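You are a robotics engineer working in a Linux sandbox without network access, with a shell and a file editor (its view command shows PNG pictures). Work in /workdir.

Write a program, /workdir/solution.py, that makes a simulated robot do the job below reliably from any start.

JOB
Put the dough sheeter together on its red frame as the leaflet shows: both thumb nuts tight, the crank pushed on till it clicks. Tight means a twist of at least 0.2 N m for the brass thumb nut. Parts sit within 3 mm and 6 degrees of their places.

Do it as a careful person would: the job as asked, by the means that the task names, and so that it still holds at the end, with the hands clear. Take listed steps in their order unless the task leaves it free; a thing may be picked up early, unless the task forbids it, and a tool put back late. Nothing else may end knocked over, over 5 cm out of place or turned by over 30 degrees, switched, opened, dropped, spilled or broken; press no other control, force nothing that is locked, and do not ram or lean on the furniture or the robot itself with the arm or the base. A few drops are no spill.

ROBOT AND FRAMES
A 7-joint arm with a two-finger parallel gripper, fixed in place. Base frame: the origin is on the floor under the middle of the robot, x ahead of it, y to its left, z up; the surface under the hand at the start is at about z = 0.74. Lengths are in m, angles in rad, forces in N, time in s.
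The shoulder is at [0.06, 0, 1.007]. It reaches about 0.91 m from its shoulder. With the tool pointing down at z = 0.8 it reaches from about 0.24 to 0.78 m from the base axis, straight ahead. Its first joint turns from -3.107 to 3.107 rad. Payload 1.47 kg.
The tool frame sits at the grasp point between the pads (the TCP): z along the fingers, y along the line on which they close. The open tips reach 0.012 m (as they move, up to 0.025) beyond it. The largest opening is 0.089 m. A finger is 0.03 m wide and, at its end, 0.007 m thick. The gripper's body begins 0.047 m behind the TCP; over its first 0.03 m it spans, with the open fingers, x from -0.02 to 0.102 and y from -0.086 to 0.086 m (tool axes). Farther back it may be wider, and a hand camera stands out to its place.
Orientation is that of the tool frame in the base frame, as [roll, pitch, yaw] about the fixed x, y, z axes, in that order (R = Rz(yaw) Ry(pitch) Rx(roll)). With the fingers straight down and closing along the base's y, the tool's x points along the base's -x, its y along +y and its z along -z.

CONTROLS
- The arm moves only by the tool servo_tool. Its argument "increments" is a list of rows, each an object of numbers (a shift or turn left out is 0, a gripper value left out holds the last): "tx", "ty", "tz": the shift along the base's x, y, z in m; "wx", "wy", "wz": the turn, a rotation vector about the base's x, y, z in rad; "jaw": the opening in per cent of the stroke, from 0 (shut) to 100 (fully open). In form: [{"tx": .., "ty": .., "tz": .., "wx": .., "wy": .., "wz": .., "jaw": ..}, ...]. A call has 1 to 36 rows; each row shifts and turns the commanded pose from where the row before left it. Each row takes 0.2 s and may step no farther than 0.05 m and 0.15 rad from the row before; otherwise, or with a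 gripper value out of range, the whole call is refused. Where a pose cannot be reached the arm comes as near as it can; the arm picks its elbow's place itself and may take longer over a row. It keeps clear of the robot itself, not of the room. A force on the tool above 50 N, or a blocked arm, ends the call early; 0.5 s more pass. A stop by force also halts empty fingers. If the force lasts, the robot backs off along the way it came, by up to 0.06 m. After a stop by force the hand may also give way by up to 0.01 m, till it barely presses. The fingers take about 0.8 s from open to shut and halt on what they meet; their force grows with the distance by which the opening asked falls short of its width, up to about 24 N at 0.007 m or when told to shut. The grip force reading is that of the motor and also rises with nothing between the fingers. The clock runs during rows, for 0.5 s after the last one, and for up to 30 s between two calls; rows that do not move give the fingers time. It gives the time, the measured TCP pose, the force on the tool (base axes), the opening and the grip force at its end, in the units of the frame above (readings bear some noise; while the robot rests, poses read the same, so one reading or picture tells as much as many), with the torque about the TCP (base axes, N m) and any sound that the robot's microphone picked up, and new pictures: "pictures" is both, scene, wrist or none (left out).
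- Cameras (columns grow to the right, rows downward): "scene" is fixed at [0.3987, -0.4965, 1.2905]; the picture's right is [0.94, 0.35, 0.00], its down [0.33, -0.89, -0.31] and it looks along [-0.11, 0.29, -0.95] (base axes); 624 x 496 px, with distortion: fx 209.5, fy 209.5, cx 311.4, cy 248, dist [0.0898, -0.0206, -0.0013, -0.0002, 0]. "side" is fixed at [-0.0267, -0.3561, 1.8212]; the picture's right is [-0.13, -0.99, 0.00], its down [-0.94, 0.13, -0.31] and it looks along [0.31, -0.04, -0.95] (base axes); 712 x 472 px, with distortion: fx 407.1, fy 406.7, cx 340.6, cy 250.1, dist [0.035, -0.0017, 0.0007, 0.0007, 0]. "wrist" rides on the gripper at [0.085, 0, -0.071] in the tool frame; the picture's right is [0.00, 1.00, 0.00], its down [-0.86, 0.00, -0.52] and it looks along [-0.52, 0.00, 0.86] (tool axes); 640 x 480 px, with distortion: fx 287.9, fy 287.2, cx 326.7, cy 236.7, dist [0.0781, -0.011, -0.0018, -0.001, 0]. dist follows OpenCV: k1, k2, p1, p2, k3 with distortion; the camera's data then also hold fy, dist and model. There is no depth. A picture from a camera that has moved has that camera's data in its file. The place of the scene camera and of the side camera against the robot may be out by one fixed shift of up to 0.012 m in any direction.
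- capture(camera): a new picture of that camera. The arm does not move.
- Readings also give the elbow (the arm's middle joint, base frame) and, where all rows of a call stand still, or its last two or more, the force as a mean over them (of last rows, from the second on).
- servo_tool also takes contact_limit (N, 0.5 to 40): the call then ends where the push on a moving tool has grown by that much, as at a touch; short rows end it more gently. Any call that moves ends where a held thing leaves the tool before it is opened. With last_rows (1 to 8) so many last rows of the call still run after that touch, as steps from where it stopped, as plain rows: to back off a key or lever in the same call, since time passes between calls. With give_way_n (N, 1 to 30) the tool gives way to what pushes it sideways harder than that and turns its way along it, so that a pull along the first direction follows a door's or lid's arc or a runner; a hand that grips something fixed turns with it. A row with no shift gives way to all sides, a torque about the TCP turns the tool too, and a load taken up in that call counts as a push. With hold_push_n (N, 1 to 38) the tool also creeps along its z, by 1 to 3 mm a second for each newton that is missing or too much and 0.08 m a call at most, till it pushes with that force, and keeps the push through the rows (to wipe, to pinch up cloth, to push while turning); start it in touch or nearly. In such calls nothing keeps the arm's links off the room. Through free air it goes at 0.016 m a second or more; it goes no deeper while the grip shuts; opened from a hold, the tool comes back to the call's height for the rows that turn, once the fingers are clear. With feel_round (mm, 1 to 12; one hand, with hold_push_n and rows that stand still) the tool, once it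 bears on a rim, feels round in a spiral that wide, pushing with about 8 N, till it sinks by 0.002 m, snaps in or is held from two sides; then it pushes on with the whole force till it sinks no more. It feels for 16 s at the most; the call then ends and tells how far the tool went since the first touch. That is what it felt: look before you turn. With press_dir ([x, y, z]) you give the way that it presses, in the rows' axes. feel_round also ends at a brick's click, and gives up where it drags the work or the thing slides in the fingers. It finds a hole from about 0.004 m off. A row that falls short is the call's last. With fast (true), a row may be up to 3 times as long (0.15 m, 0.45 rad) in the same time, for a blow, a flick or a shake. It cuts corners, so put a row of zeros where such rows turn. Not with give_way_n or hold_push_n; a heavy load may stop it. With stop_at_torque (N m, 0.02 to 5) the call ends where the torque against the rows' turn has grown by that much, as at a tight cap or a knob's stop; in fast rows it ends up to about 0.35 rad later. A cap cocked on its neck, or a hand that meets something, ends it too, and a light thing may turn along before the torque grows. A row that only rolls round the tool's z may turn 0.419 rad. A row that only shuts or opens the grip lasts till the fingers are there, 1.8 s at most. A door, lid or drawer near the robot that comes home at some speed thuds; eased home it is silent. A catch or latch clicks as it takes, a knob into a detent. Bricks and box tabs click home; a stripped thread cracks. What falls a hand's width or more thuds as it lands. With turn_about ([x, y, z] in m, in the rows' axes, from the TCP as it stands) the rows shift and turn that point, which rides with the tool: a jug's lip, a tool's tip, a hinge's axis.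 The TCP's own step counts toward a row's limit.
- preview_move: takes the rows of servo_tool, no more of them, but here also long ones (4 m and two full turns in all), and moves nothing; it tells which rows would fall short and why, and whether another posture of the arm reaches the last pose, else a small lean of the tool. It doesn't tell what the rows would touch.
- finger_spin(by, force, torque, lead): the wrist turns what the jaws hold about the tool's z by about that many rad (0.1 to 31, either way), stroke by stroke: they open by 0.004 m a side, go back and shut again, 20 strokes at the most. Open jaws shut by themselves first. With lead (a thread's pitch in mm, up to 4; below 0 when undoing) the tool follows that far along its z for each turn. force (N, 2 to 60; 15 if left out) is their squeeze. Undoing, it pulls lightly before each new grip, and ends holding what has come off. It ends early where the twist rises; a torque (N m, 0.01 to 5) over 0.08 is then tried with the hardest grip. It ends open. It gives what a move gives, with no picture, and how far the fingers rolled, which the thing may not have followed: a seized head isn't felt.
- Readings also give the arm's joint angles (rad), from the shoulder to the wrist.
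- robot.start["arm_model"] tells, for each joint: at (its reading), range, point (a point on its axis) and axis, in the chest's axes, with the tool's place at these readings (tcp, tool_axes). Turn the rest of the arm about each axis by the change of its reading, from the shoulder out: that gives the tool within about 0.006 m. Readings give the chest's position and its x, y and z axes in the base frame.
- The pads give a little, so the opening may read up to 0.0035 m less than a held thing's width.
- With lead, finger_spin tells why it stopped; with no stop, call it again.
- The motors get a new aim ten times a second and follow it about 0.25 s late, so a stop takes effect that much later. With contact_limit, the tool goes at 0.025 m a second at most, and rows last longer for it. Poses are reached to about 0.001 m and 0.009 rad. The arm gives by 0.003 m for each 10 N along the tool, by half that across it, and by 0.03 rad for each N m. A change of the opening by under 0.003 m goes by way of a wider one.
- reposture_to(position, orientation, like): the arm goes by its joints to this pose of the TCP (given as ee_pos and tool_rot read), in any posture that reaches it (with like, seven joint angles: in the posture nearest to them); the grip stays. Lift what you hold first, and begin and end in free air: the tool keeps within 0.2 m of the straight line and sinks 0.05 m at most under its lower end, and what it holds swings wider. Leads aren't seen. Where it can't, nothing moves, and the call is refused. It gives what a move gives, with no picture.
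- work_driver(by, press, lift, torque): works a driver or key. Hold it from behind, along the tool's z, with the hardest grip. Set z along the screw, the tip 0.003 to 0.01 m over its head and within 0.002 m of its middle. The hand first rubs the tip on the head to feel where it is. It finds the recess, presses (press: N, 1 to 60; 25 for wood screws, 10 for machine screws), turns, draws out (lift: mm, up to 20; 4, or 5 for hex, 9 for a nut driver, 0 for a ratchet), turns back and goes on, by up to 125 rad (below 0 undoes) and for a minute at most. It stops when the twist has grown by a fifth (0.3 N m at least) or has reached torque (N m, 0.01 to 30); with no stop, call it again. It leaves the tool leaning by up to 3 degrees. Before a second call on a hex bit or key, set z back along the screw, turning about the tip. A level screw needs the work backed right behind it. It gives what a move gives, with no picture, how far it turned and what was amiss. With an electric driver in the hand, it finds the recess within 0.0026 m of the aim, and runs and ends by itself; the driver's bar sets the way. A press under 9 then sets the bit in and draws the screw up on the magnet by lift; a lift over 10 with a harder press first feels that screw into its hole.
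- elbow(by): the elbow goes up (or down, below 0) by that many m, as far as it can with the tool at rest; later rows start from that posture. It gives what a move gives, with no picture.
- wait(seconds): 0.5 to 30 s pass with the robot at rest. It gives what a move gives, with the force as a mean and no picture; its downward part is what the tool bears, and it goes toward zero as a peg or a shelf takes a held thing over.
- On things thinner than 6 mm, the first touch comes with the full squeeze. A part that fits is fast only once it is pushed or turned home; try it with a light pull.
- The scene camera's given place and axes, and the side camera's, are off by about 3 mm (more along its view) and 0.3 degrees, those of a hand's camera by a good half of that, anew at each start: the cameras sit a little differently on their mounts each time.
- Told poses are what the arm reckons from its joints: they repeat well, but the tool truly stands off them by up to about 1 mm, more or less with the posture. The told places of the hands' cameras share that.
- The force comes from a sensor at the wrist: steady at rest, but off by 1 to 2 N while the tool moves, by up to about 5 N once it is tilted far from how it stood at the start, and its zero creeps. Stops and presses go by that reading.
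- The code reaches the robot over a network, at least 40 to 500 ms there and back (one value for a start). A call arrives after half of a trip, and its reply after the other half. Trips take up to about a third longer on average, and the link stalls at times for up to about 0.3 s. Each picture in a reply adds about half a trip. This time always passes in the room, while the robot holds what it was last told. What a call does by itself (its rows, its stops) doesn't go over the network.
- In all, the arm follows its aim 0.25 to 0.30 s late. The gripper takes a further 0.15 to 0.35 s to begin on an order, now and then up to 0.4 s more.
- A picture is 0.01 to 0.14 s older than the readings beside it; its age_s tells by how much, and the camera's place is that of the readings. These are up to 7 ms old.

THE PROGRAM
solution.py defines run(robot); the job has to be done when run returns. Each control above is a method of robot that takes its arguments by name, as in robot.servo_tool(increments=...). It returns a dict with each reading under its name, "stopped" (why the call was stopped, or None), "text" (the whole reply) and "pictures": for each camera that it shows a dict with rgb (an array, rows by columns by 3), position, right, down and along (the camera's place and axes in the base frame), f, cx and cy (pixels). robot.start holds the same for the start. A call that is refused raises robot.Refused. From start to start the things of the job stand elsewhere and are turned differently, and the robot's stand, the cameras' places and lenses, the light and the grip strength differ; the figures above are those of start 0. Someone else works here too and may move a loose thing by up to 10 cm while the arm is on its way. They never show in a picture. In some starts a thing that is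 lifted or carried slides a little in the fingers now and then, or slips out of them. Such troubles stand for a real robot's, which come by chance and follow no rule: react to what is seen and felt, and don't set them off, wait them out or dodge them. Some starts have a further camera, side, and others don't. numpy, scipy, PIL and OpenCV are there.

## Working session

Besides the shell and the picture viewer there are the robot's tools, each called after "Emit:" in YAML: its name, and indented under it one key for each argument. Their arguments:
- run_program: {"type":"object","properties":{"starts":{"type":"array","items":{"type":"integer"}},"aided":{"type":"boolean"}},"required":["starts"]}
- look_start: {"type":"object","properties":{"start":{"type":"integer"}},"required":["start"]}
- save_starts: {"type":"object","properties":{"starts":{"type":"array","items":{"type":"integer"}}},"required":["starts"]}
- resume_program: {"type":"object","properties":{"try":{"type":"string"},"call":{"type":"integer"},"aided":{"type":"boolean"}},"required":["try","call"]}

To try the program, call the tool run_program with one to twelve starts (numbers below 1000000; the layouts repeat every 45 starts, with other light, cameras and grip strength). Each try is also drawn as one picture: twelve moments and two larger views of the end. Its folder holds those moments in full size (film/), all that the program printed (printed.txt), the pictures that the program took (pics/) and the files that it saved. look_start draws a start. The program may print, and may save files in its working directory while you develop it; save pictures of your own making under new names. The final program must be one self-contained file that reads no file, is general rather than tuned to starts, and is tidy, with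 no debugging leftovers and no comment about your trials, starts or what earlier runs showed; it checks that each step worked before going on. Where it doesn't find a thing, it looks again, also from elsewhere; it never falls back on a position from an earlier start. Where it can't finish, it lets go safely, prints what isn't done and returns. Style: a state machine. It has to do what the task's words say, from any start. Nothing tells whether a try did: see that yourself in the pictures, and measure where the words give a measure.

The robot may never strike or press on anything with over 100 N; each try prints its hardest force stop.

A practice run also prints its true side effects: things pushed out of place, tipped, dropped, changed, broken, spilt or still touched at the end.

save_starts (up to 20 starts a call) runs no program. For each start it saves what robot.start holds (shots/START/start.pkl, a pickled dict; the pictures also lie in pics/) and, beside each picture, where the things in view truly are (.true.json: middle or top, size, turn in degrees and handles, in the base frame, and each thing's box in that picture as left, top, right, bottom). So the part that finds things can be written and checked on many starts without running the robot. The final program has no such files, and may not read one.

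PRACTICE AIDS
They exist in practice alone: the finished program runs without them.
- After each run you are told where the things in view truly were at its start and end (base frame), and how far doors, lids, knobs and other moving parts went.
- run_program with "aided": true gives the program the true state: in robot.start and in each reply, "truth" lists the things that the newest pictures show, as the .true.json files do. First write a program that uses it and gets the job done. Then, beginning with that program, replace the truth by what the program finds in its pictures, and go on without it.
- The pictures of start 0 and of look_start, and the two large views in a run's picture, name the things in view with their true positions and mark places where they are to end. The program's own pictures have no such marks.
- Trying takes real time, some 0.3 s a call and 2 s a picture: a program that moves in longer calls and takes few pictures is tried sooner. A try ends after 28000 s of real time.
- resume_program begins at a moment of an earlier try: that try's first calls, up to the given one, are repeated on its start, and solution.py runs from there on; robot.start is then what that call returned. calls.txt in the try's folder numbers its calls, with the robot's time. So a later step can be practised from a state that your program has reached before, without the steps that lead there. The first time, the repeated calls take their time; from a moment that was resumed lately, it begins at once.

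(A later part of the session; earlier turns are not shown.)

View /workdir/tmp/a.png

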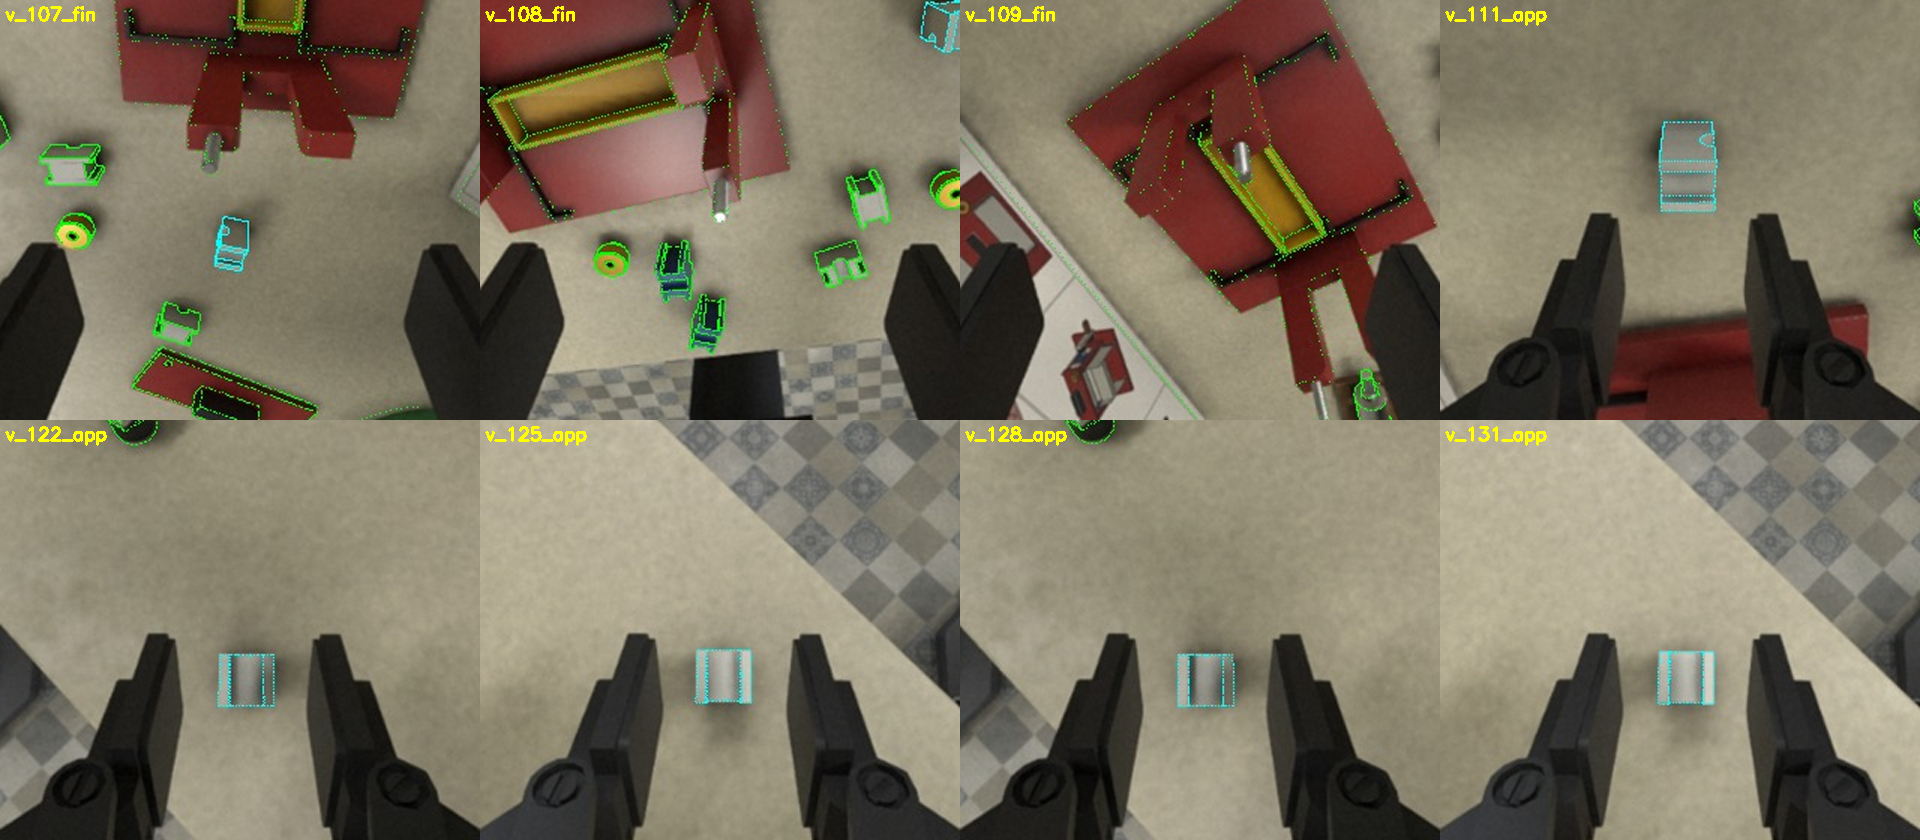

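```bash
cd /workdir && wc -l src/*.py && cat src/a_head.py src/f_arm.py
```

```text
   86 src/a_head.py
  113 src/b_shape.py
   95 src/c_models.py
  311 src/d_vision.py
  250 src/e_scene.py
  178 src/f_arm.py
  241 src/g_plan.py
  637 src/h_job.py
 1911 total
"""Assembles the dough sheeter on its red frame, in the order of the leaflet."""
import collections
import functools
import itertools
import operator

import cv2
import numpy as np
from scipy.spatial import ConvexHull
from scipy.spatial.transform import Rotation

MM = 0.001
TABLE_Z = 0.74
UP = np.array([0.0, 0.0, 1.0])
first = operator.itemgetter(0)


# ---------------------------------------------------------------- poses

def unit(v):
    v = np.asarray(v, float)
    return v / np.linalg.norm(v)


def wrap(angle, period=2 * np.pi):
    return (angle + period / 2) % period - period / 2


def pose(position=(0, 0, 0), rotvec=(0, 0, 0)):
    T = np.eye(4)
    T[:3, :3] = cv2.Rodrigues(np.asarray(rotvec, float))[0]
    T[:3, 3] = position
    return T


def shift(x=0.0, y=0.0, z=0.0):
    return pose((x, y, z))


def rot_x(a):
    return pose(rotvec=(a, 0, 0))


def rot_y(a):
    return pose(rotvec=(0, a, 0))


def rot_z(a):
    return pose(rotvec=(0, 0, a))


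def inv(T):
    out = np.eye(4)
    out[:3, :3] = T[:3, :3].T
    out[:3, 3] = -T[:3, :3].T @ T[:3, 3]
    return out


def apply(T, points):
    return np.asarray(points, float) @ T[:3, :3].T + T[:3, 3]


def rotvec_of(T):
    return Rotation.from_matrix(T[:3, :3]).as_rotvec()


def twist_of(T):
    return np.r_[T[:3, 3], rotvec_of(T)]


def heading(v):
    return float(np.arctan2(v[1], v[0]))


def adjoint(T):
    """Carries a small (shift, turn) from the axes of T into the outer axes."""
    A = np.zeros((6, 6))
    A[:3, :3] = A[3:, 3:] = T[:3, :3]
    A[:3, 3:] = np.cross(T[:3, 3], T[:3, :3].T).T
    return A


def moved(T, offset):
    out = T.copy()
    out[:3, 3] += offset
    return out


# ---------------------------------------------------------------- the arm

FULL_OPENING = 0.089
DOWN = rot_x(np.pi)
TURNED_OVER = 2.0


class Trouble(Exception):
    """A step did not go as planned."""


def jaw(opening):
    return float(np.clip(100 * opening / FULL_OPENING, 0, 100))


class Kinematics:
    """The arm's chain, for many postures at once."""

    def __init__(self, start):
        model = start["arm_model"]
        chest = pose(start["chest position"])
        chest[:3, :3] = np.array(start["chest axes"]).T
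        self.zero = np.array(model["at"])
        self.points = apply(chest, model["point"])
        self.axes = np.array([chest[:3, :3] @ unit(a) for a in model["axis"]])
        self.tool = pose(model["tcp"])
        self.tool[:3, :3] = Rotation.from_matrix(np.array(model["tool_axes"]).T).as_matrix()
        self.tool = chest @ self.tool
        self.shoulder = self.points[0]
        self.limits = np.array(model["range"]) + [0.12, -0.12]
        self.limits[3, 0], self.limits[4] = 0.72, (-4.7, 4.7)

    def forward(self, q):
        """The tool's poses, and each joint's place and axis."""
        T = np.tile(np.eye(4), (len(q), 1, 1))
        link = T.copy()
        points, axes = [], []
        for j in range(7):
            points.append(T[:, :3, :3] @ self.points[j] + T[:, :3, 3])
            axes.append(T[:, :3, :3] @ self.axes[j])
            link[:, :3, :3] = Rotation.from_rotvec(np.outer(q[:, j] - self.zero[j], self.axes[j])).as_matrix()
            link[:, :3, 3] = self.points[j] - link[:, :3, :3] @ self.points[j]
            T = T @ link
        return T @ self.tool, np.stack(points, axis=1), np.stack(axes, axis=1)

    def natural(self, targets):
        """A first guess with the elbow up."""
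        wrist = targets[:, :3, 3] - 0.25 * targets[:, :3, 2] - self.shoulder
        bearing = np.arctan2(wrist[:, 1], wrist[:, 0])
        side = np.c_[-np.sin(bearing), np.cos(bearing), 0 * bearing]
        q = np.tile([0, 0.3, 0, 1.7, 0, 1.1, 0], (len(targets), 1))
        q[:, 0] = bearing
        q[:, 6] = np.arctan2(-np.sum(targets[:, :3, 0] * side, axis=1), -np.sum(targets[:, :3, 1] * side, axis=1))
        return q

    def solve(self, targets):
        """Joint angles for each pose, and whether they reach it; the wrist turns over only where it has to."""
        targets = np.array(targets)
        guess = self.natural(targets)
        q, reached = self.refine(targets, guess)
        tucked = np.flatnonzero((q[:, 3] > 2.4) & ((q[:, 5] < 0.1) | ~reached) & (np.abs(guess[:, 6]) > 1.5))
        if len(tucked):
            guess[:, 1:] = np.c_[np.tile([-0.1, 0, 2.8, np.pi, 0.4], (len(q), 1)), wrap(guess[:, 6] - np.pi)]
            other, works = self.refine(targets[tucked], guess[tucked])
            q[tucked[works]], reached[tucked[works]] = other[works], True
        q[:, 4] = wrap(q[:, 4])
        return q, reached

    def refine(self, targets, q):
        ease = np.array([1, 1, 0.15, 1, 1, 1, 1])
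        for _ in range(30):
            T, points, axes = self.forward(q)
            turn = Rotation.from_matrix(targets[:, :3, :3] @ T[:, :3, :3].transpose(0, 2, 1)).as_rotvec()
            error = np.c_[targets[:, :3, 3] - T[:, :3, 3], 0.3 * turn]
            reached = np.linalg.norm(error, axis=1) < 5e-4
            if reached.all():
                break
            J = np.concatenate([np.cross(axes, T[:, None, :3, 3] - points), 0.3 * axes], axis=2) * ease[:, None]
            square = J.transpose(0, 2, 1) @ J + 1e-4 * np.eye(6)
            step = (J @ np.linalg.solve(square, error[..., None]))[..., 0] * ease
            step *= 0.4 / np.maximum(0.4, np.abs(step).max(axis=1, keepdims=True))
            q = np.clip(q + step, self.limits[:, 0], self.limits[:, 1])
        return q, reached


class Arm:
    """Moves the tool, and keeps the last readings."""

    def __init__(self, robot):
        self.robot = robot
        self.chain = Kinematics(robot.start)
        self.reply = robot.start
        self.camera_error = np.eye(4)
        self.sounds = ""

    @property
    def tool(self):
        T = pose(self.reply["ee_pos"])
        T[:3, :3] = Rotation.from_euler("xyz", self.reply["tool_rot"]).as_matrix()
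        return T

    @property
    def joints(self):
        return np.array(self.reply["joint angles"])

    @property
    def opening(self):
        return self.reply["gripper_width"]

    def call(self, control, **arguments):
        """Runs a control of the robot; tells why it was stopped, or None."""
        self.reply = control(**arguments)
        self.sounds += "".join(line for line in self.reply["text"].splitlines() if line.startswith("heard"))
        return self.reply["stopped"]

    def send(self, rows, **options):
        return self.call(self.robot.servo_tool, increments=rows, **options)

    def follow(self, poses, step=0.045, opening=None, still=0, picture=False, **options):
        """Goes through the poses in straight lines, with rows of up to step; tells why it was stopped, or None."""
        rows, last = [], self.tool
        for target, length in zip(poses, np.broadcast_to(step, len(poses))):
            offset, turn = target[:3, 3] - last[:3, 3], rotvec_of(target @ inv(last))
            count = int(np.ceil(max(np.linalg.norm(offset) / length, np.linalg.norm(turn) / 0.145, 1e-6)))
            row = dict(zip(("tx", "ty", "tz", "wx", "wy", "wz"), (np.r_[offset, turn] / count).tolist()))
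            rows += [dict(row) for _ in range(count)]
            last = target
        rows += [{"tx": 0.0} for _ in range(still)]
        if opening is not None:
            rows[0]["jaw"] = jaw(opening)
        for done in range(0, len(rows), 36):
            shoot = picture and done + 36 >= len(rows)
            stopped = self.send(rows[done:done + 36], pictures="wrist" if shoot else "none", **options)
            if stopped:
                return stopped
        return None

    def set_opening(self, opening):
        self.send([{"jaw": jaw(opening)}])

    def spin(self, **options):
        """Turns what is between the fingers; tells why that was stopped, or None."""
        return self.call(self.robot.finger_spin, **options)

    def rise_to(self, height, step=0.02):
        self.follow([moved(self.tool, max(0.0, height - self.tool[2, 3]) * UP)], step=step)

    def raise_elbow(self):
        """Brings the elbow back up where it has sagged sideways."""
        elbows = self.chain.forward(np.array([self.chain.solve([self.tool])[0][0], self.joints]))[1][:, 3]
        if np.linalg.norm(elbows[0] - elbows[1]) > 0.05:
            try:
                self.call(self.robot.elbow, by=0.3)
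            except self.robot.Refused:
                pass

    def reposture(self, target):
        """Goes by the joints into the elbow-up posture, where the arm finds a way."""
        try:
            self.call(self.robot.reposture_to, position=target[:3, 3].tolist(),
                      orientation=Rotation.from_matrix(target[:3, :3]).as_euler("xyz").tolist(),
                      like=self.chain.solve([target])[0][0].tolist())
        except self.robot.Refused:
            pass

    def straighten(self):
        """Goes back into the elbow-up posture, high over the table, if the wrist has swung out of it."""
        if np.abs(self.chain.solve([self.tool])[0][0] - self.joints)[4:].max() > 1.2 or abs(self.joints[4]) > TURNED_OVER:
            self.rise_to(TABLE_Z + 0.36)
            self.reposture(shift(*self.chain.shoulder[:2]) @ rot_z(heading(self.tool[:3, 3])) @ shift(0.42, 0, 1.1) @ DOWN)

    def view(self):
        """The hand camera's picture from the present pose."""
        if "wrist" not in self.reply["pictures"]:
            self.follow([], still=1, picture=True)
        return View(self.reply["pictures"]["wrist"], self.camera_error, self.tool, self.opening)
```

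```bash
cd /workdir && cat src/g_plan.py
```

```text
# ---------------------------------------------------------------- grasps and ways

Grasp = collections.namedtuple("Grasp", "pose width cost")
Goal = collections.namedtuple("Goal", "pose cost seat", defaults=(0.0, None))
Reach = collections.namedtuple("Reach", "cost tool goal opening")
Plan = collections.namedtuple("Plan", "cost grasp pick place")

MOST_TILT = np.radians(66)


def pinches(centre, turn, width, bites, slides=(0,), cost=0.0):
    """Grasps that close along the turned y at centre, from all round that line; lengths in mm.

    The tips reach past the centre by a bite. Earlier bites and short slides are preferred.
    """
    line = shift(*np.multiply(centre, MM)) @ turn
    return [Grasp(line @ shift(slide * MM) @ rot_y(tilt) @ DOWN @ side @ shift(z=bite * MM - fingertip(width * MM)),
                  width * MM, cost + 0.3 * rank + (slide / 25) ** 2)
            for rank, bite in enumerate(bites) for slide in slides for side in (np.eye(4), HALF_TURN)
            for tilt in np.radians(np.arange(-180, 180, 10))]


GRASPS = {
    TRAY: pinches((0, 0, 9), STRAIGHT, 34.7, (5.5,), (0, -15, 15, -28, 28)),
    WHITE: pinches((0, 0, 10), ACROSS, 21.1, (6, 3, 0, -2), (0, -6, 6, -15, 15)),
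    BLUE: pinches((0, 0, 15.75), ACROSS, 21.1, (3, -1, -4), (0, -6, 6)),
    DRIVE: pinches((2, 0, 0), STRAIGHT, 30, (10,), (0, -12, 12)),
    IDLER: pinches((0, 0, 0), STRAIGHT, 30, (10,), (0, -12, 12)),
    FEED: pinches((63.5, 0, 74), ACROSS, 3, (6,), (0, -6, 6)) + pinches((0, 0, 58), STRAIGHT, 53, (7,)),
    BRIDGE: pinches((0, 0, 19), STRAIGHT, 18, (8,), (0, -10, 10)),
    NUT: pinches((0, 0, 11), STRAIGHT, 25.7, (7,)),
    CRANK: pinches((18, 0, 21), STRAIGHT, 22, (7,)),
}
REGRASPS = {
    TRAY: pinches((40, 0, 9), STRAIGHT, 34.7, (6,)) + pinches((-40, 0, 9), STRAIGHT, 34.7, (6,))
    + pinches((40, 0, 9), ON_SIDE, 17.9, (8,)) + pinches((-40, 0, 9), ON_SIDE, 17.9, (8,)),
    WHITE: pinches((0, 0, 10), STRAIGHT, 33.8, (3, 0)) + pinches((0, 0, 10), ON_SIDE, 19.8, (3, 0)),
    BLUE: pinches((0, 0, 15.75), STRAIGHT, 33.8, (3, 0)) + pinches((0, 0, 15.75), ON_SIDE, 31.3, (3, 0)),
    FEED: pinches((63.5, 15, 68), ACROSS, 3, (4,)) + pinches((63.5, -15, 68), ACROSS, 3, (4,))
    + pinches((63.5, 0, 22), ACROSS, 3, (4,)) + pinches((45, 0, 58), STRAIGHT, 53, (7,)),
    BRIDGE: pinches((0, 0, 4), STRAIGHT, 63.8, (3,), cost=0.5) + pinches((0, 0, 19), ACROSS, 68, (6, 0)),
    NUT: pinches((0, 0, 8), ON_SIDE, 16.1, (4, 0)),
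    CRANK: pinches((40.2, 0, 46), STRAIGHT, 18, (6,)) + pinches((40.2, 0, 46), ACROSS, 18, (5, 2))
    + pinches((20, 0, 12.7), ACROSS, 61, (4,)),
}
ROLLS = [rot_x(a) for a in np.radians([0, -12, 12, -25, 25])]
LOOK_ALIKES = {
    TRAY: [STRAIGHT, HALF_TURN], WHITE: [STRAIGHT, HALF_TURN], FEED: [STRAIGHT, HALF_TURN],
    BLUE: [flip @ turn for flip in (STRAIGHT, shift(z=0.0315) @ UPSIDE_DOWN) for turn in (STRAIGHT, HALF_TURN)],
    BRIDGE: [STRAIGHT, HALF_TURN], CRANK: [STRAIGHT], DRIVE: ROLLS,
    IDLER: ROLLS + [HALF_TURN @ roll for roll in ROLLS], NUT: [rot_z(a) for a in np.arange(12) * np.pi / 6],
}


def tilt_of(tool):
    return np.arccos(np.clip(-tool[..., 2, 2], -1, 1))


def way_out(thing, goal):
    """The direction from which a thing goes to its goal."""
    return goal.pose[:3, 2] if thing.kind is CRANK and goal.seat is not None else UP


class Planner:
    """Chooses grasps and ways that the arm reaches and that keep the hand clear."""

    def __init__(self, chain, scene):
        self.chain, self.scene = chain, scene
        self.spurned = []
        self.column = Shape([rod(2, (0, 0), [(0, 85), (400, 85)], 12), box((-200, 100), (-130, 130), (-40, 10))], 10)
        self.column_pose = shift(*chain.shoulder[:2], TABLE_Z)

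    def obstacles(self, but=None):
        return [(t.shape, t.pose) for t in self.scene.things if t is not but] + [(self.column, self.column_pose)]

    def posture_costs(self, tools, may_tuck):
        """How awkward each tool pose is for the arm; endless where it is out of reach."""
        tools = np.array(tools)
        raised = tools.copy()
        raised[:, 2, 3] += 0.03
        q, reached = self.chain.solve(np.concatenate([tools, raised]))
        q, reached = q[:len(tools)], reached[:len(tools)] & reached[len(tools):]
        wrist = tools[:, :3, 3] - 0.25 * tools[:, :3, 2] - self.chain.shoulder
        near = np.linalg.norm(wrist[:, :2], axis=1)
        cost = (3 * tilt_of(tools) ** 2 + 0.6 * (q[:, 6] / 2) ** 4 + ramp(-q[:, 3], -0.95, -0.72)
                + 2 * ramp(-near, -0.24, -0.16) + 0.5 * (q[:, 4] / 1.5) ** 2 + 3.3 * ramp(-q[:, 5], -0.7, -0.12))
        wrist_free = q[:, 5] > 0.12 if may_tuck else (q[:, 5] > 0.35) & (np.abs(q[:, 4]) < TURNED_OVER)
        return np.where(reached & (np.abs(q[:, 6]) < 2.7) & (near > 0.16) & wrist_free, cost, np.inf)

    def crowding(self, tools, opening, obstacles, least, slack=0.0):
        """A cost for how near the hand comes to things at these poses; endless where it would touch."""
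        cost = 0.0
        for shape, needed, wanted, floor in ((fingers_at(opening), least, 0.005, 0.0025),
                                             (HAND_BODY, 0.004, 0.016, 0.012)):
            room = wanted
            for tool in tools:
                if lowest(shape, tool) < TABLE_Z + floor - slack:
                    return np.inf
                for other, place in obstacles:
                    room = min(room, gap(shape, tool, other, place, wanted))
                    if room < needed - slack:
                        return np.inf
            cost += 1.5 * ((wanted - room) / (wanted - needed)) ** 2
        return cost

    def pick_cost(self, tool, grasp, obstacles):
        """The cost of coming down round the part, and the opening for that."""
        way = [moved(tool, height * UP) for height in (0, 0.015, 0.04, 0.08)]
        return min((self.crowding(way, grasp.width + spare, obstacles, 0.0015) + cost, grasp.width + spare)
                   for spare, cost in ((0.016, 0), (0.008, 0.7)))

    def place_cost(self, thing, tool, goal, grasp, obstacles, slack=0.0):
        """The cost of letting go and drawing back, and the opening for that."""
        way = [moved(tool, length * way_out(thing, goal)) for length in (0, 0.015, 0.04)]
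        return min((self.crowding(way, grasp.width + spare, obstacles, 0.0005, slack) + cost, grasp.width + spare)
                   for spare, cost in ((0.014, 0), (0.008, 0.3), (0.004, 0.8)))

    def reaches(self, grasps, goals):
        """For each grasp, the (cost, tool, goal) that the arm reaches with the part at a goal, cheapest first."""
        options = [(n, goal.pose @ grasp.pose, goal) for n, grasp in enumerate(grasps) for goal in goals]
        options = [(n, tool, goal) for n, tool, goal in options if tilt_of(tool) < MOST_TILT]
        table = [[] for _ in grasps]
        costs = self.posture_costs([o[1] for o in options], goals[0].seat is not None) if options else []
        for (n, tool, goal), cost in zip(options, costs):
            if np.isfinite(cost):
                table[n].append((cost + goal.cost, tool, goal))
        return [sorted(row, key=first) for row in table]

    def cheapest(self, row, judge, budget):
        best = Reach(budget, None, None, None)
        for cost, tool, goal in row:
            if cost < best.cost:
                extra, opening = judge(tool, goal)
                if cost + extra < best.cost:
                    best = Reach(cost + extra, tool, goal, opening)
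        return best

    def placing(self, thing, grasp, goals, slack=0.0, others=None):
        """The best reach to one of the goals with the thing held so, or None."""
        others = others or self.obstacles(thing)
        row = self.reaches([grasp], goals)[0]
        place = self.cheapest(row, lambda tool, goal: self.place_cost(thing, tool, goal, grasp, others, slack), np.inf)
        return place if place.goal else None

    def transfer(self, thing, start, goals, budget=np.inf):
        """The best plan to take the thing from the pose start to one of the goals, or None."""
        kind, others = thing.kind, self.obstacles(thing)
        grasps = GRASPS[kind] + (REGRASPS.get(kind, []) if goals[0].seat is None else [])
        picks = self.reaches(grasps, [Goal(start @ turn) for turn in LOOK_ALIKES[kind]])
        usable = [n for n, row in enumerate(picks) if row]
        places = dict(zip(usable, self.reaches([grasps[n] for n in usable], goals)))
        floors = {n: grasps[n].cost + picks[n][0][0] + places[n][0][0] for n in usable if places[n]}
        best = None
        for n in sorted(floors, key=floors.get):
            grasp = grasps[n]
            if floors[n] >= budget:
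                break
            cost = grasp.cost + sum(1.5 for other in self.spurned if other is grasp)
            pick = self.cheapest(picks[n], lambda tool, goal: self.pick_cost(
                tool, grasp, others + [(thing.shape, goal.pose)]), budget - cost - places[n][0][0])
            if pick.goal is None:
                continue
            place = self.cheapest(places[n], lambda tool, goal: self.place_cost(thing, tool, goal, grasp, others),
                                  budget - cost - pick.cost)
            if place.goal:
                budget = cost + pick.cost + place.cost
                best = Plan(budget, grasp, pick, place)
        return best

    def free_spots(self, thing):
        """Spots of the table in easy reach, those with the most room round them first."""
        inland = cv2.distanceTransform(self.scene.top, cv2.DIST_L2, 5) * MAP_CELL
        bare = cv2.distanceTransform(self.scene.bare, cv2.DIST_L2, 5) * MAP_CELL
        rows, columns = np.nonzero((np.minimum(inland - 0.04, bare - 0.005) > thing.shape.radius)[::6, ::6])
        spots = np.c_[MAP_CORNER + np.c_[columns, rows] * 6 * MAP_CELL, np.full(len(rows), TABLE_Z + 0.01)]
        away = np.linalg.norm((spots - self.chain.shoulder)[:, :2], axis=1)
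        room = np.min([np.linalg.norm((spots[:, None] - apply(t.pose, t.shape.probes[::3]))[..., :2], axis=2).min(axis=1)
                       for t in self.scene.things if t is not thing], axis=0) - thing.shape.radius
        merit = np.minimum(room, 0.1) - 0.3 * np.abs(away - 0.47) - 0.05 * np.linalg.norm(spots - thing.middle, axis=1)
        chosen = []
        for n in np.argsort(-merit):
            if room[n] > 0.015 and 0.28 < away[n] < 0.68 and all(np.linalg.norm(spots[n] - other) > 0.09 for other in chosen):
                chosen.append(spots[n])
        return chosen[:4]

    def stages(self, kind, spot, turns=(STRAIGHT,)):
        """Goals for setting a thing down at a spot."""
        return [Goal(shift(*spot[:2]) @ rot_z(yaw) @ lying @ turn, 0.0 if lying is kind.tumbled[0] else 1.0)
                for lying in kind.tumbled for turn in turns
                for yaw in np.arange(0, kind.span_of_yaws(lying) + 0.001, np.pi / 4)]

    def staging(self, thing, goals):
        """A plan to set the thing down where it is fewer moves from a goal, or None."""
        kind = thing.kind
        for most_moves in (1, 3):
            for spot in self.free_spots(thing):
                waiting, onward = self.stages(kind, spot), goals
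                for _ in range(most_moves):
                    plans = [self.transfer(thing, stage.pose, onward) for stage in waiting]
                    onward = [Goal(stage.pose @ turn, stage.cost + plan.cost)
                              for stage, plan in zip(waiting, plans) if plan for turn in LOOK_ALIKES[kind]]
                    waiting = [stage for stage, plan in zip(waiting, plans) if not plan]
                    if not onward:
                        break
                    plan = self.transfer(thing, thing.pose, onward)
                    if plan:
                        return plan
        return None

    def clear(self, tools, shapes, obstacles, room):
        """Whether the shapes (each with its pose in tool axes) keep this room at all the tool poses."""
        return all(lowest(shape, tool @ held) > TABLE_Z + room
                   and all(gap(shape, tool @ held, other, place, room) >= room for other, place in obstacles)
                   for tool in tools for shape, held in shapes)

    def route(self, start, target, shapes, obstacles):
        """Poses from start up, across and to the target or a point above it, clear of all things; or None."""
        tucked = abs(self.chain.solve([target])[0][0, 4]) > TURNED_OVER
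        for rise, pull in ((0, 0), (0.03, 0), (0.06, 0), (0.1, 0), (0.14, 0), (0.06, 0.15), (0.12, 0.15),
                           (0.18, 0), (0.18, 0.15), (0.24, 0.2)):
            top = max(start[2, 3], target[2, 3])
            level = min(start[2, 3], target[2, 3]) + rise
            ends = [moved(T, max(0, level - T[2, 3]) * UP) if rise < 0.1 else
                    moved(T, (max(level, top) - T[2, 3]) * UP) for T in (start, target)]
            if tucked:
                ends[1] = shift(*ends[1][:3, 3]) @ rot_z(heading(target[:3, 3])) @ DOWN
            inner = [moved(T, pull * unit((self.chain.shoulder - T[:3, 3]) * [1, 1, 0])) for T in ends
                     if pull and np.linalg.norm((self.chain.shoulder - T[:3, 3])[:2]) > 0.33 + pull]
            postures = self.chain.solve([ends[0]] + inner + [ends[1]] + [target] * int(tucked))[0]
            path = [postures[:1]]
            for a, b in zip(postures, postures[1:]):
                tools = self.chain.forward(np.linspace(a, b, 30))[0]
                length = np.linalg.norm(np.diff(tools[:, :3, 3], axis=0), axis=1).sum()
                turn = sum(np.linalg.norm(rotvec_of(inv(p) @ q)) for p, q in zip(tools, tools[1:]))
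                path.append(np.linspace(a, b, 2 + int(max(length / 0.037, turn / 0.13)))[1:])
            tools = list(self.chain.forward(np.vstack(path))[0])
            if self.clear(tools[len(tools) // 2:] + tools[:len(tools) // 2], shapes, obstacles, 0.018):
                return tools
        return None
```

```bash
cd /workdir && sed -n 1,330p src/h_job.py
```

```text
# ---------------------------------------------------------------- the job

MOST_SETBACKS = 9
CLEAR_HEIGHT = TABLE_Z + 0.19
THREAD_PITCH_MM = 1.0
NUT_TORQUE = 0.35
NUT_TO_TOOL = 0.0287
FEED_CORNER = np.array([0.0648, 0.0268])
# The way of a feed table's leading corner: outward along and across the frame and up (mm), with its two leans.
LEAN_IN = [((-2.2, -2.0, 10.0), 0.06, 0.09), ((-2.2, -2.0, 2.8), 0.06, 0.09), ((0.8, -2.0, 2.8), 0.06, 0.09),
           ((0.8, -2.0, 2.8), 0.0, 0.09), ((0.3, 1.2, 2.8), 0.0, 0.09), ((0.3, 1.2, 2.8), 0.0, 0.0),
           ((0.0, 0.0, 2.8), 0.0, 0.0)]

Missing = collections.namedtuple("Missing", "kind near fallen")


class Step:
    """A step of the leaflet: a kind of part, its seats in frame axes, and how far out of a seat it meets a rim."""

    def __init__(self, kind, seats, entry):
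        self.kind, self.seats, self.entry = kind, list(seats), entry


def on_both_sides(seat):
    return [seat, HALF_TURN @ seat]


def leaflet_steps():
    return [Step(TRAY, [shift(z=0.0118)], 0.0066),
            Step(WHITE, on_both_sides(shift(0.08, 0, 0.0438)), 0.0722),
            Step(DRIVE, [shift(z=0.0633)], 0.009),
            Step(BLUE, on_both_sides(shift(0.08, 0, 0.0638)), 0.0522),
            Step(IDLER, [shift(z=0.0948)], 0.009),
            Step(WHITE, on_both_sides(shift(0.08, 0, 0.1153) @ UPSIDE_DOWN), 0.0207),
            Step(FEED, on_both_sides(shift(0, 0.0501, 0.0118)), 0.0066),
            Step(BRIDGE, [shift(z=0.116)], 0.0236),
            Step(NUT, on_both_sides(shift(0.08, -0.023, 0.1238)), 0.0158),
            Step(CRANK, [shift(0.0996, 0, 0.0633) @ ON_END], 0.0158)]


class Job:
    """The state machine: each state is a method that gives the next state."""

    def __init__(self, robot):
        self.arm = Arm(robot)
        self.steps = leaflet_steps()
        self.scene = self.planner = self.frame = None
        self.part = self.plan = self.place = self.held = None
        self.setbacks = self.misfits = self.searches = 0
        self.missing = self.pending = self.round_nut = None
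        self.frame_seen = False

    def run(self):
        state = self.survey
        while state:
            state = self.advance(state)

    def advance(self, state):
        try:
            return state()
        except (Trouble, self.arm.robot.Refused) as trouble:
            print(f"{self.step.kind.name}, {state.__name__}: {trouble}")
            self.setbacks += 1
            if state in (self.give_up, self.finish):
                return self.finish if state == self.give_up else None
            return self.recover if self.setbacks <= MOST_SETBACKS + 2 else self.give_up

    @property
    def step(self):
        return self.steps[0]

    # ------------------------------------------------------------ moving and looking

    def lookout(self, bearing, distance, height, tilt, spin=0.0):
        """A tool pose so far from the shoulder, leaning out so that the camera looks down."""
        turned = shift(*self.arm.chain.shoulder[:2]) @ rot_z(bearing)
        return turned @ shift(distance, 0, height) @ rot_y(-tilt) @ rot_z(spin) @ DOWN

    def shapes(self, opening=0.0):
        """What moves with the tool, each with its pose in tool axes."""
        if self.held is None:
            return [(fingers_at(max(self.arm.opening, opening)), np.eye(4)), (HAND_BODY, np.eye(4))]
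        return [(fingers_at(self.arm.opening), np.eye(4)), (HAND_BODY, np.eye(4)), (self.part.shape, self.held)]

    def obstacles(self):
        return self.planner.obstacles(None if self.held is None else self.part)

    def travel(self, target, opening=None, picture=False):
        """Goes clear of all things to a point straight above the target, or to the target itself."""
        path = self.planner.route(self.arm.tool, target, self.shapes(opening or 0.0), self.obstacles())
        if path is None:
            raise Trouble("no clear way for the hand")
        self.move(path, opening=opening, still=1, picture=picture)
        self.arm.raise_elbow()

    def move(self, poses, **options):
        """A move that nothing should stop."""
        stopped = self.arm.follow(poses, **options)
        if stopped:
            raise Trouble(stopped)
        miss = twist_of(inv(poses[-1]) @ self.arm.tool)
        if np.linalg.norm(miss[:3]) > 0.008 or np.linalg.norm(miss[3:]) > 0.06:
            raise Trouble("the arm fell short")

    def look_from(self, target, opening=None):
        self.travel(target, opening, picture=True)
        return self.arm.view()

    def look_round(self, spot, height=0.95):
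        """Pictures of a spot of the table from three sides."""
        offset = (spot - self.arm.chain.shoulder)[:2]
        distance = np.clip(np.linalg.norm(offset), 0.3, 0.62)
        spins = np.array([1.9, 0.0, -1.9]) * (1 if self.arm.joints[6] < 0 else -1)
        views = []
        for spin in spins:
            for tilt, rise in ((0.0, 0.0), (0.0, 0.06), (0.2, 0.12)):
                target = self.lookout(heading(offset), distance, height + rise, tilt, spin)
                if self.planner.clear([target], self.shapes(FULL_OPENING), self.obstacles(), 0.02):
                    views.append(self.look_from(target, FULL_OPENING if self.held is None else None))
                    break
        return views

    def sweep(self, turn=0.0):
        """Pictures of all that is in reach: a near row, then a far row on the way back."""
        arm, views = self.arm, []
        side = 1 if heading(arm.tool[:3, 3]) > 0 else -1
        row = [self.lookout(side * np.radians(bearing) + turn, 0.53, 1.1, 0.45) for bearing in (70, 42, 14, -14, -42, -70)]
        row += [self.lookout(side * np.radians(bearing) + turn, 0.7, 1.14, 0.8) for bearing in (-66, -33, 0, 33, 66)]
        arm.follow([moved(arm.tool, max(0, 1.1 - arm.tool[2, 3]) * UP)], opening=FULL_OPENING)
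        arm.reposture(row[0])
        for target in row:
            arm.follow([target], still=1, picture=True)
            views.append(arm.view())
        arm.follow([self.lookout(heading(arm.tool[:3, 3]), 0.5, 1.1, 0.2)])
        return views

    def see_held(self, view):
        """Measures how the part sits in the fingers; it may have slid or turned between the pads."""
        shape, tool, start = self.part.shape, view.tool, view.tool @ self.held
        blockers = self.scene.blockers(self.part, apply(start, shape.middle))
        pads = tool @ shift(z=0.018)
        ray = apply(inv(pads), view.eye)
        sight = pads @ rot_y(np.arctan2(ray[0], ray[2]))
        expected = 0.85 * view.support(shape, start, blockers).amount + 1

        def settle(T, depth, turn, doubt):
            prior = spread((0.001, 0.0005, depth), (0.004, turn, 0.004), inv(sight) @ T)
            T = fit(shape, T, [view], prior, blockers, (4, 3, 2, 2, 1.5, 1.5))
            rating, _, amount = view.support(shape, T, blockers)
            return rating * min(1.0, amount / expected) - doubt, T

        results = [settle(start, 0.00005, 0.001, 0.0)]
        if np.linalg.norm((inv(pads) @ results[0][1] @ inv(start) @ pads)[[0, 2], 3]) > 0.0015:
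            results = []
        for slide, turn in ((0.008, 12), (0.012 + 0.6 * shape.radius, 60)):
            starts = [pads @ rot_y(angle) @ inv(pads) @ start for angle in np.radians(np.arange(-turn, turn + 1, 3))]
            found = scan(shape, starts, [view], grid_of(slide, 0.001, tool[:3, [0, 2]].T), 0.001, None, blockers)
            results += [settle(T, 0.002, 0.05, 0.07 + 0.0005 * turn) for T in [start] + [T for _, T in found[:3]]]
            rating, T = max(results, key=first)
            if rating > 0.3:
                break
        self.note("held", rating, twist_of(inv(pads) @ T @ inv(start) @ pads) * 1000, np.array([r[0] for r in results]))
        if rating < 0.12:
            raise Trouble("it does not show in the fingers")
        self.held = inv(tool) @ T
        self.part.pose = T

    def see_frame(self, views):
        """Measures the frame's pose afresh, as far as it shows."""
        shape, start, blockers = self.frame.shape, self.frame.pose, self.scene.blockers(self.frame)
        steady = fit(shape, start, views, spread((3e-4, 3e-4, 2e-4), (5e-4, 5e-4, 1e-3)), blockers, (4, 3, 2, 2, 1.5, 1.5))
        rating, _, amount = backing(shape, steady, views, blockers)
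        self.note("frame", rating, amount, twist_of(inv(start) @ steady) * 1000)
        if amount < 40:
            return
        pushed = fit(shape, start, views, level_freedom(start), blockers, (12, 8, 6, 4, 3, 2, 1.5, 1.5))
        pushed_rating = backing(shape, pushed, views, blockers).rating
        if max(rating, pushed_rating) < 0.17:
            self.frame_seen = False
            raise Trouble("the frame does not show where it stood")
        self.set_frame(pushed if pushed_rating > rating + 0.07 else steady)

    def set_frame(self, place):
        """The fitted parts go with the frame."""
        self.frame.pose, self.frame_seen = place, True
        for thing in self.scene.things:
            if thing.seat is not None:
                thing.pose = place @ thing.seat

    # ------------------------------------------------------------ where the held part is going

    def goals(self, seats):
        return [Goal(self.frame.pose @ seat @ turn, 0.0, seat @ turn)
                for seat in seats for turn in LOOK_ALIKES[self.step.kind]]

    def alike_goals(self, goal):
        if goal.seat is not None:
            return self.goals(self.step.seats)
        return [goal._replace(pose=goal.pose @ turn) for turn in LOOK_ALIKES[self.part.kind]]

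    @property
    def goal(self):
        goal = self.place.goal
        return goal if goal.seat is None else goal._replace(pose=self.frame.pose @ goal.seat)

    @property
    def out(self):
        return way_out(self.part, self.goal)

    def target(self, height):
        """The tool's pose with the held part so far out of its goal."""
        return moved(self.goal.pose @ inv(self.held), height * self.out)

    def height(self):
        """How far the held part still is out of its goal."""
        return (self.arm.tool[:3, 3] - self.target(0)[:3, 3]) @ self.out

    def miss(self):
        return twist_of(inv(self.goal.pose) @ self.arm.tool @ self.held) * 1000

    # ------------------------------------------------------------ states: finding and taking a part

    def survey(self):
        """Finds the frame, the parts and whatever else stands on the table."""
        self.searches += 1
        views = self.sweep(0.15 * (self.searches - 1))
        scene = self.scene = Scene(views)
        self.planner = Planner(self.arm.chain, scene)
        if not scene.search(FRAME, 1, views, least=0.2):
            if self.searches < 3:
                return self.survey
            print("the frame is nowhere to be seen")
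            return self.finish
        self.frame = scene.things[0]
        scene.find_leaflet(views, self.frame.middle)
        views += self.look_round(self.frame.middle)
        place, self.arm.camera_error = calibrate(FRAME.shape, self.frame.pose, views)
        self.set_frame(place)
        for view in views:
            view.pose = view.told @ self.arm.camera_error
        for turn in (0.25, -0.25, None):
            if scene.find_parts(views) or turn is None:
                break
            views += self.sweep(turn)
            scene.map_table(views)
        self.searches = 0
        return self.choose_crank_side

    def choose_crank_side(self):
        """The frame is alike at both ends; the crank goes where the hand has more room."""
        crank, seat = Thing(CRANK, np.eye(4)), self.steps[-1].seats[0]
        staying = [(t.shape, t.pose) for t in self.scene.things if t.kind in (FRAME, LEAFLET, REST, TIN)]
        costs = []
        for turn in (STRAIGHT, HALF_TURN):
            goal = Goal(self.frame.pose @ turn @ seat, 0.0, seat)
            places = [(tilt_of(grasp.pose), self.planner.placing(crank, grasp, [goal], others=staying))
                      for grasp in GRASPS[CRANK] if tilt_of(grasp.pose) < MOST_TILT]
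            costs.append(min([place.cost + 5 * tilt ** 2 for tilt, place in places if place], default=np.inf))
        self.note("sides", np.array(costs))
        if costs[1] < costs[0]:
            self.frame.pose = self.frame.pose @ HALF_TURN
        return self.choose

    def choose(self):
        """Picks the next part and its grasp."""
        if self.setbacks > MOST_SETBACKS or not any(step.seats for step in self.steps):
            return self.finish
        if not self.step.seats:
            self.steps.pop(0)
            if self.step.kind is BRIDGE:
                return self.review
        parts = self.scene.loose(self.step.kind)
        if self.part in parts:
            parts = [self.part]
        parts = [part for part in parts if part.pose[2, 2] * self.step.seats[0][2, 2] > 0] or parts
        if not parts:
            return self.find
        goals = self.goals(self.step.seats)
        self.plan = None
        for part in parts:
            plan = self.planner.transfer(part, part.pose, goals, self.plan.cost if self.plan else np.inf)
            if plan:
                self.part, self.plan = part, plan
        if not self.plan:
            plans = [(part, self.planner.staging(part, goals)) for part in parts]
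            plans = [(part, plan) for part, plan in plans if plan]
            if not plans:
                self.part = parts[0]
                self.lose(fallen=True)
                raise Trouble("the hand finds no way to take it")
            self.part, self.plan = min(plans, key=lambda item: item[1].cost)
        return self.approach

    def review(self):
        """Looks the frame over before the bridge hides it."""
        self.see_frame(self.look_round(self.frame.middle, 0.97))
        return self.choose

    def lose(self, fallen):
        """Takes the present part off the list of known things, to be looked for."""
        self.scene.things.remove(self.part)
        self.missing = Missing(self.part.kind, self.part.middle, fallen)
        self.part = self.held = self.pending = None

    def find(self):
        """Looks for a part round the spot where it was last, then over the whole table."""
        scene, self.searches = self.scene, self.searches + 1
        kind, near, fallen = self.missing or Missing(self.step.kind, None, False)
        if self.searches > 4:
            print(f"the {kind.name} is nowhere to be seen")
            return self.finish
        if near is not None and self.searches % 2:
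            views = self.look_round(near, 0.92 + 0.02 * self.searches)
        else:
            views = self.sweep(0.2 * (-1) ** (self.searches // 2))
        scene.map_table(views)
        known = len(scene.things)
        if not fallen and kind in (DRIVE, IDLER):
            scene.find_rollers([kind], views)
        elif not fallen:
            scene.search(kind, 1, views, least=0.33)
        if len(scene.things) == known:
            rating, place = scene.search_fallen(kind, views, self.frame.middle if near is None else near)
            self.note("fallen", rating, place is not None and twist_of(place))
            if rating < (0.37 if self.searches < 3 else 0.33):
                return self.find
            scene.add(kind, place)
        self.part, self.missing, self.searches = scene.things[-1], None, 0
```

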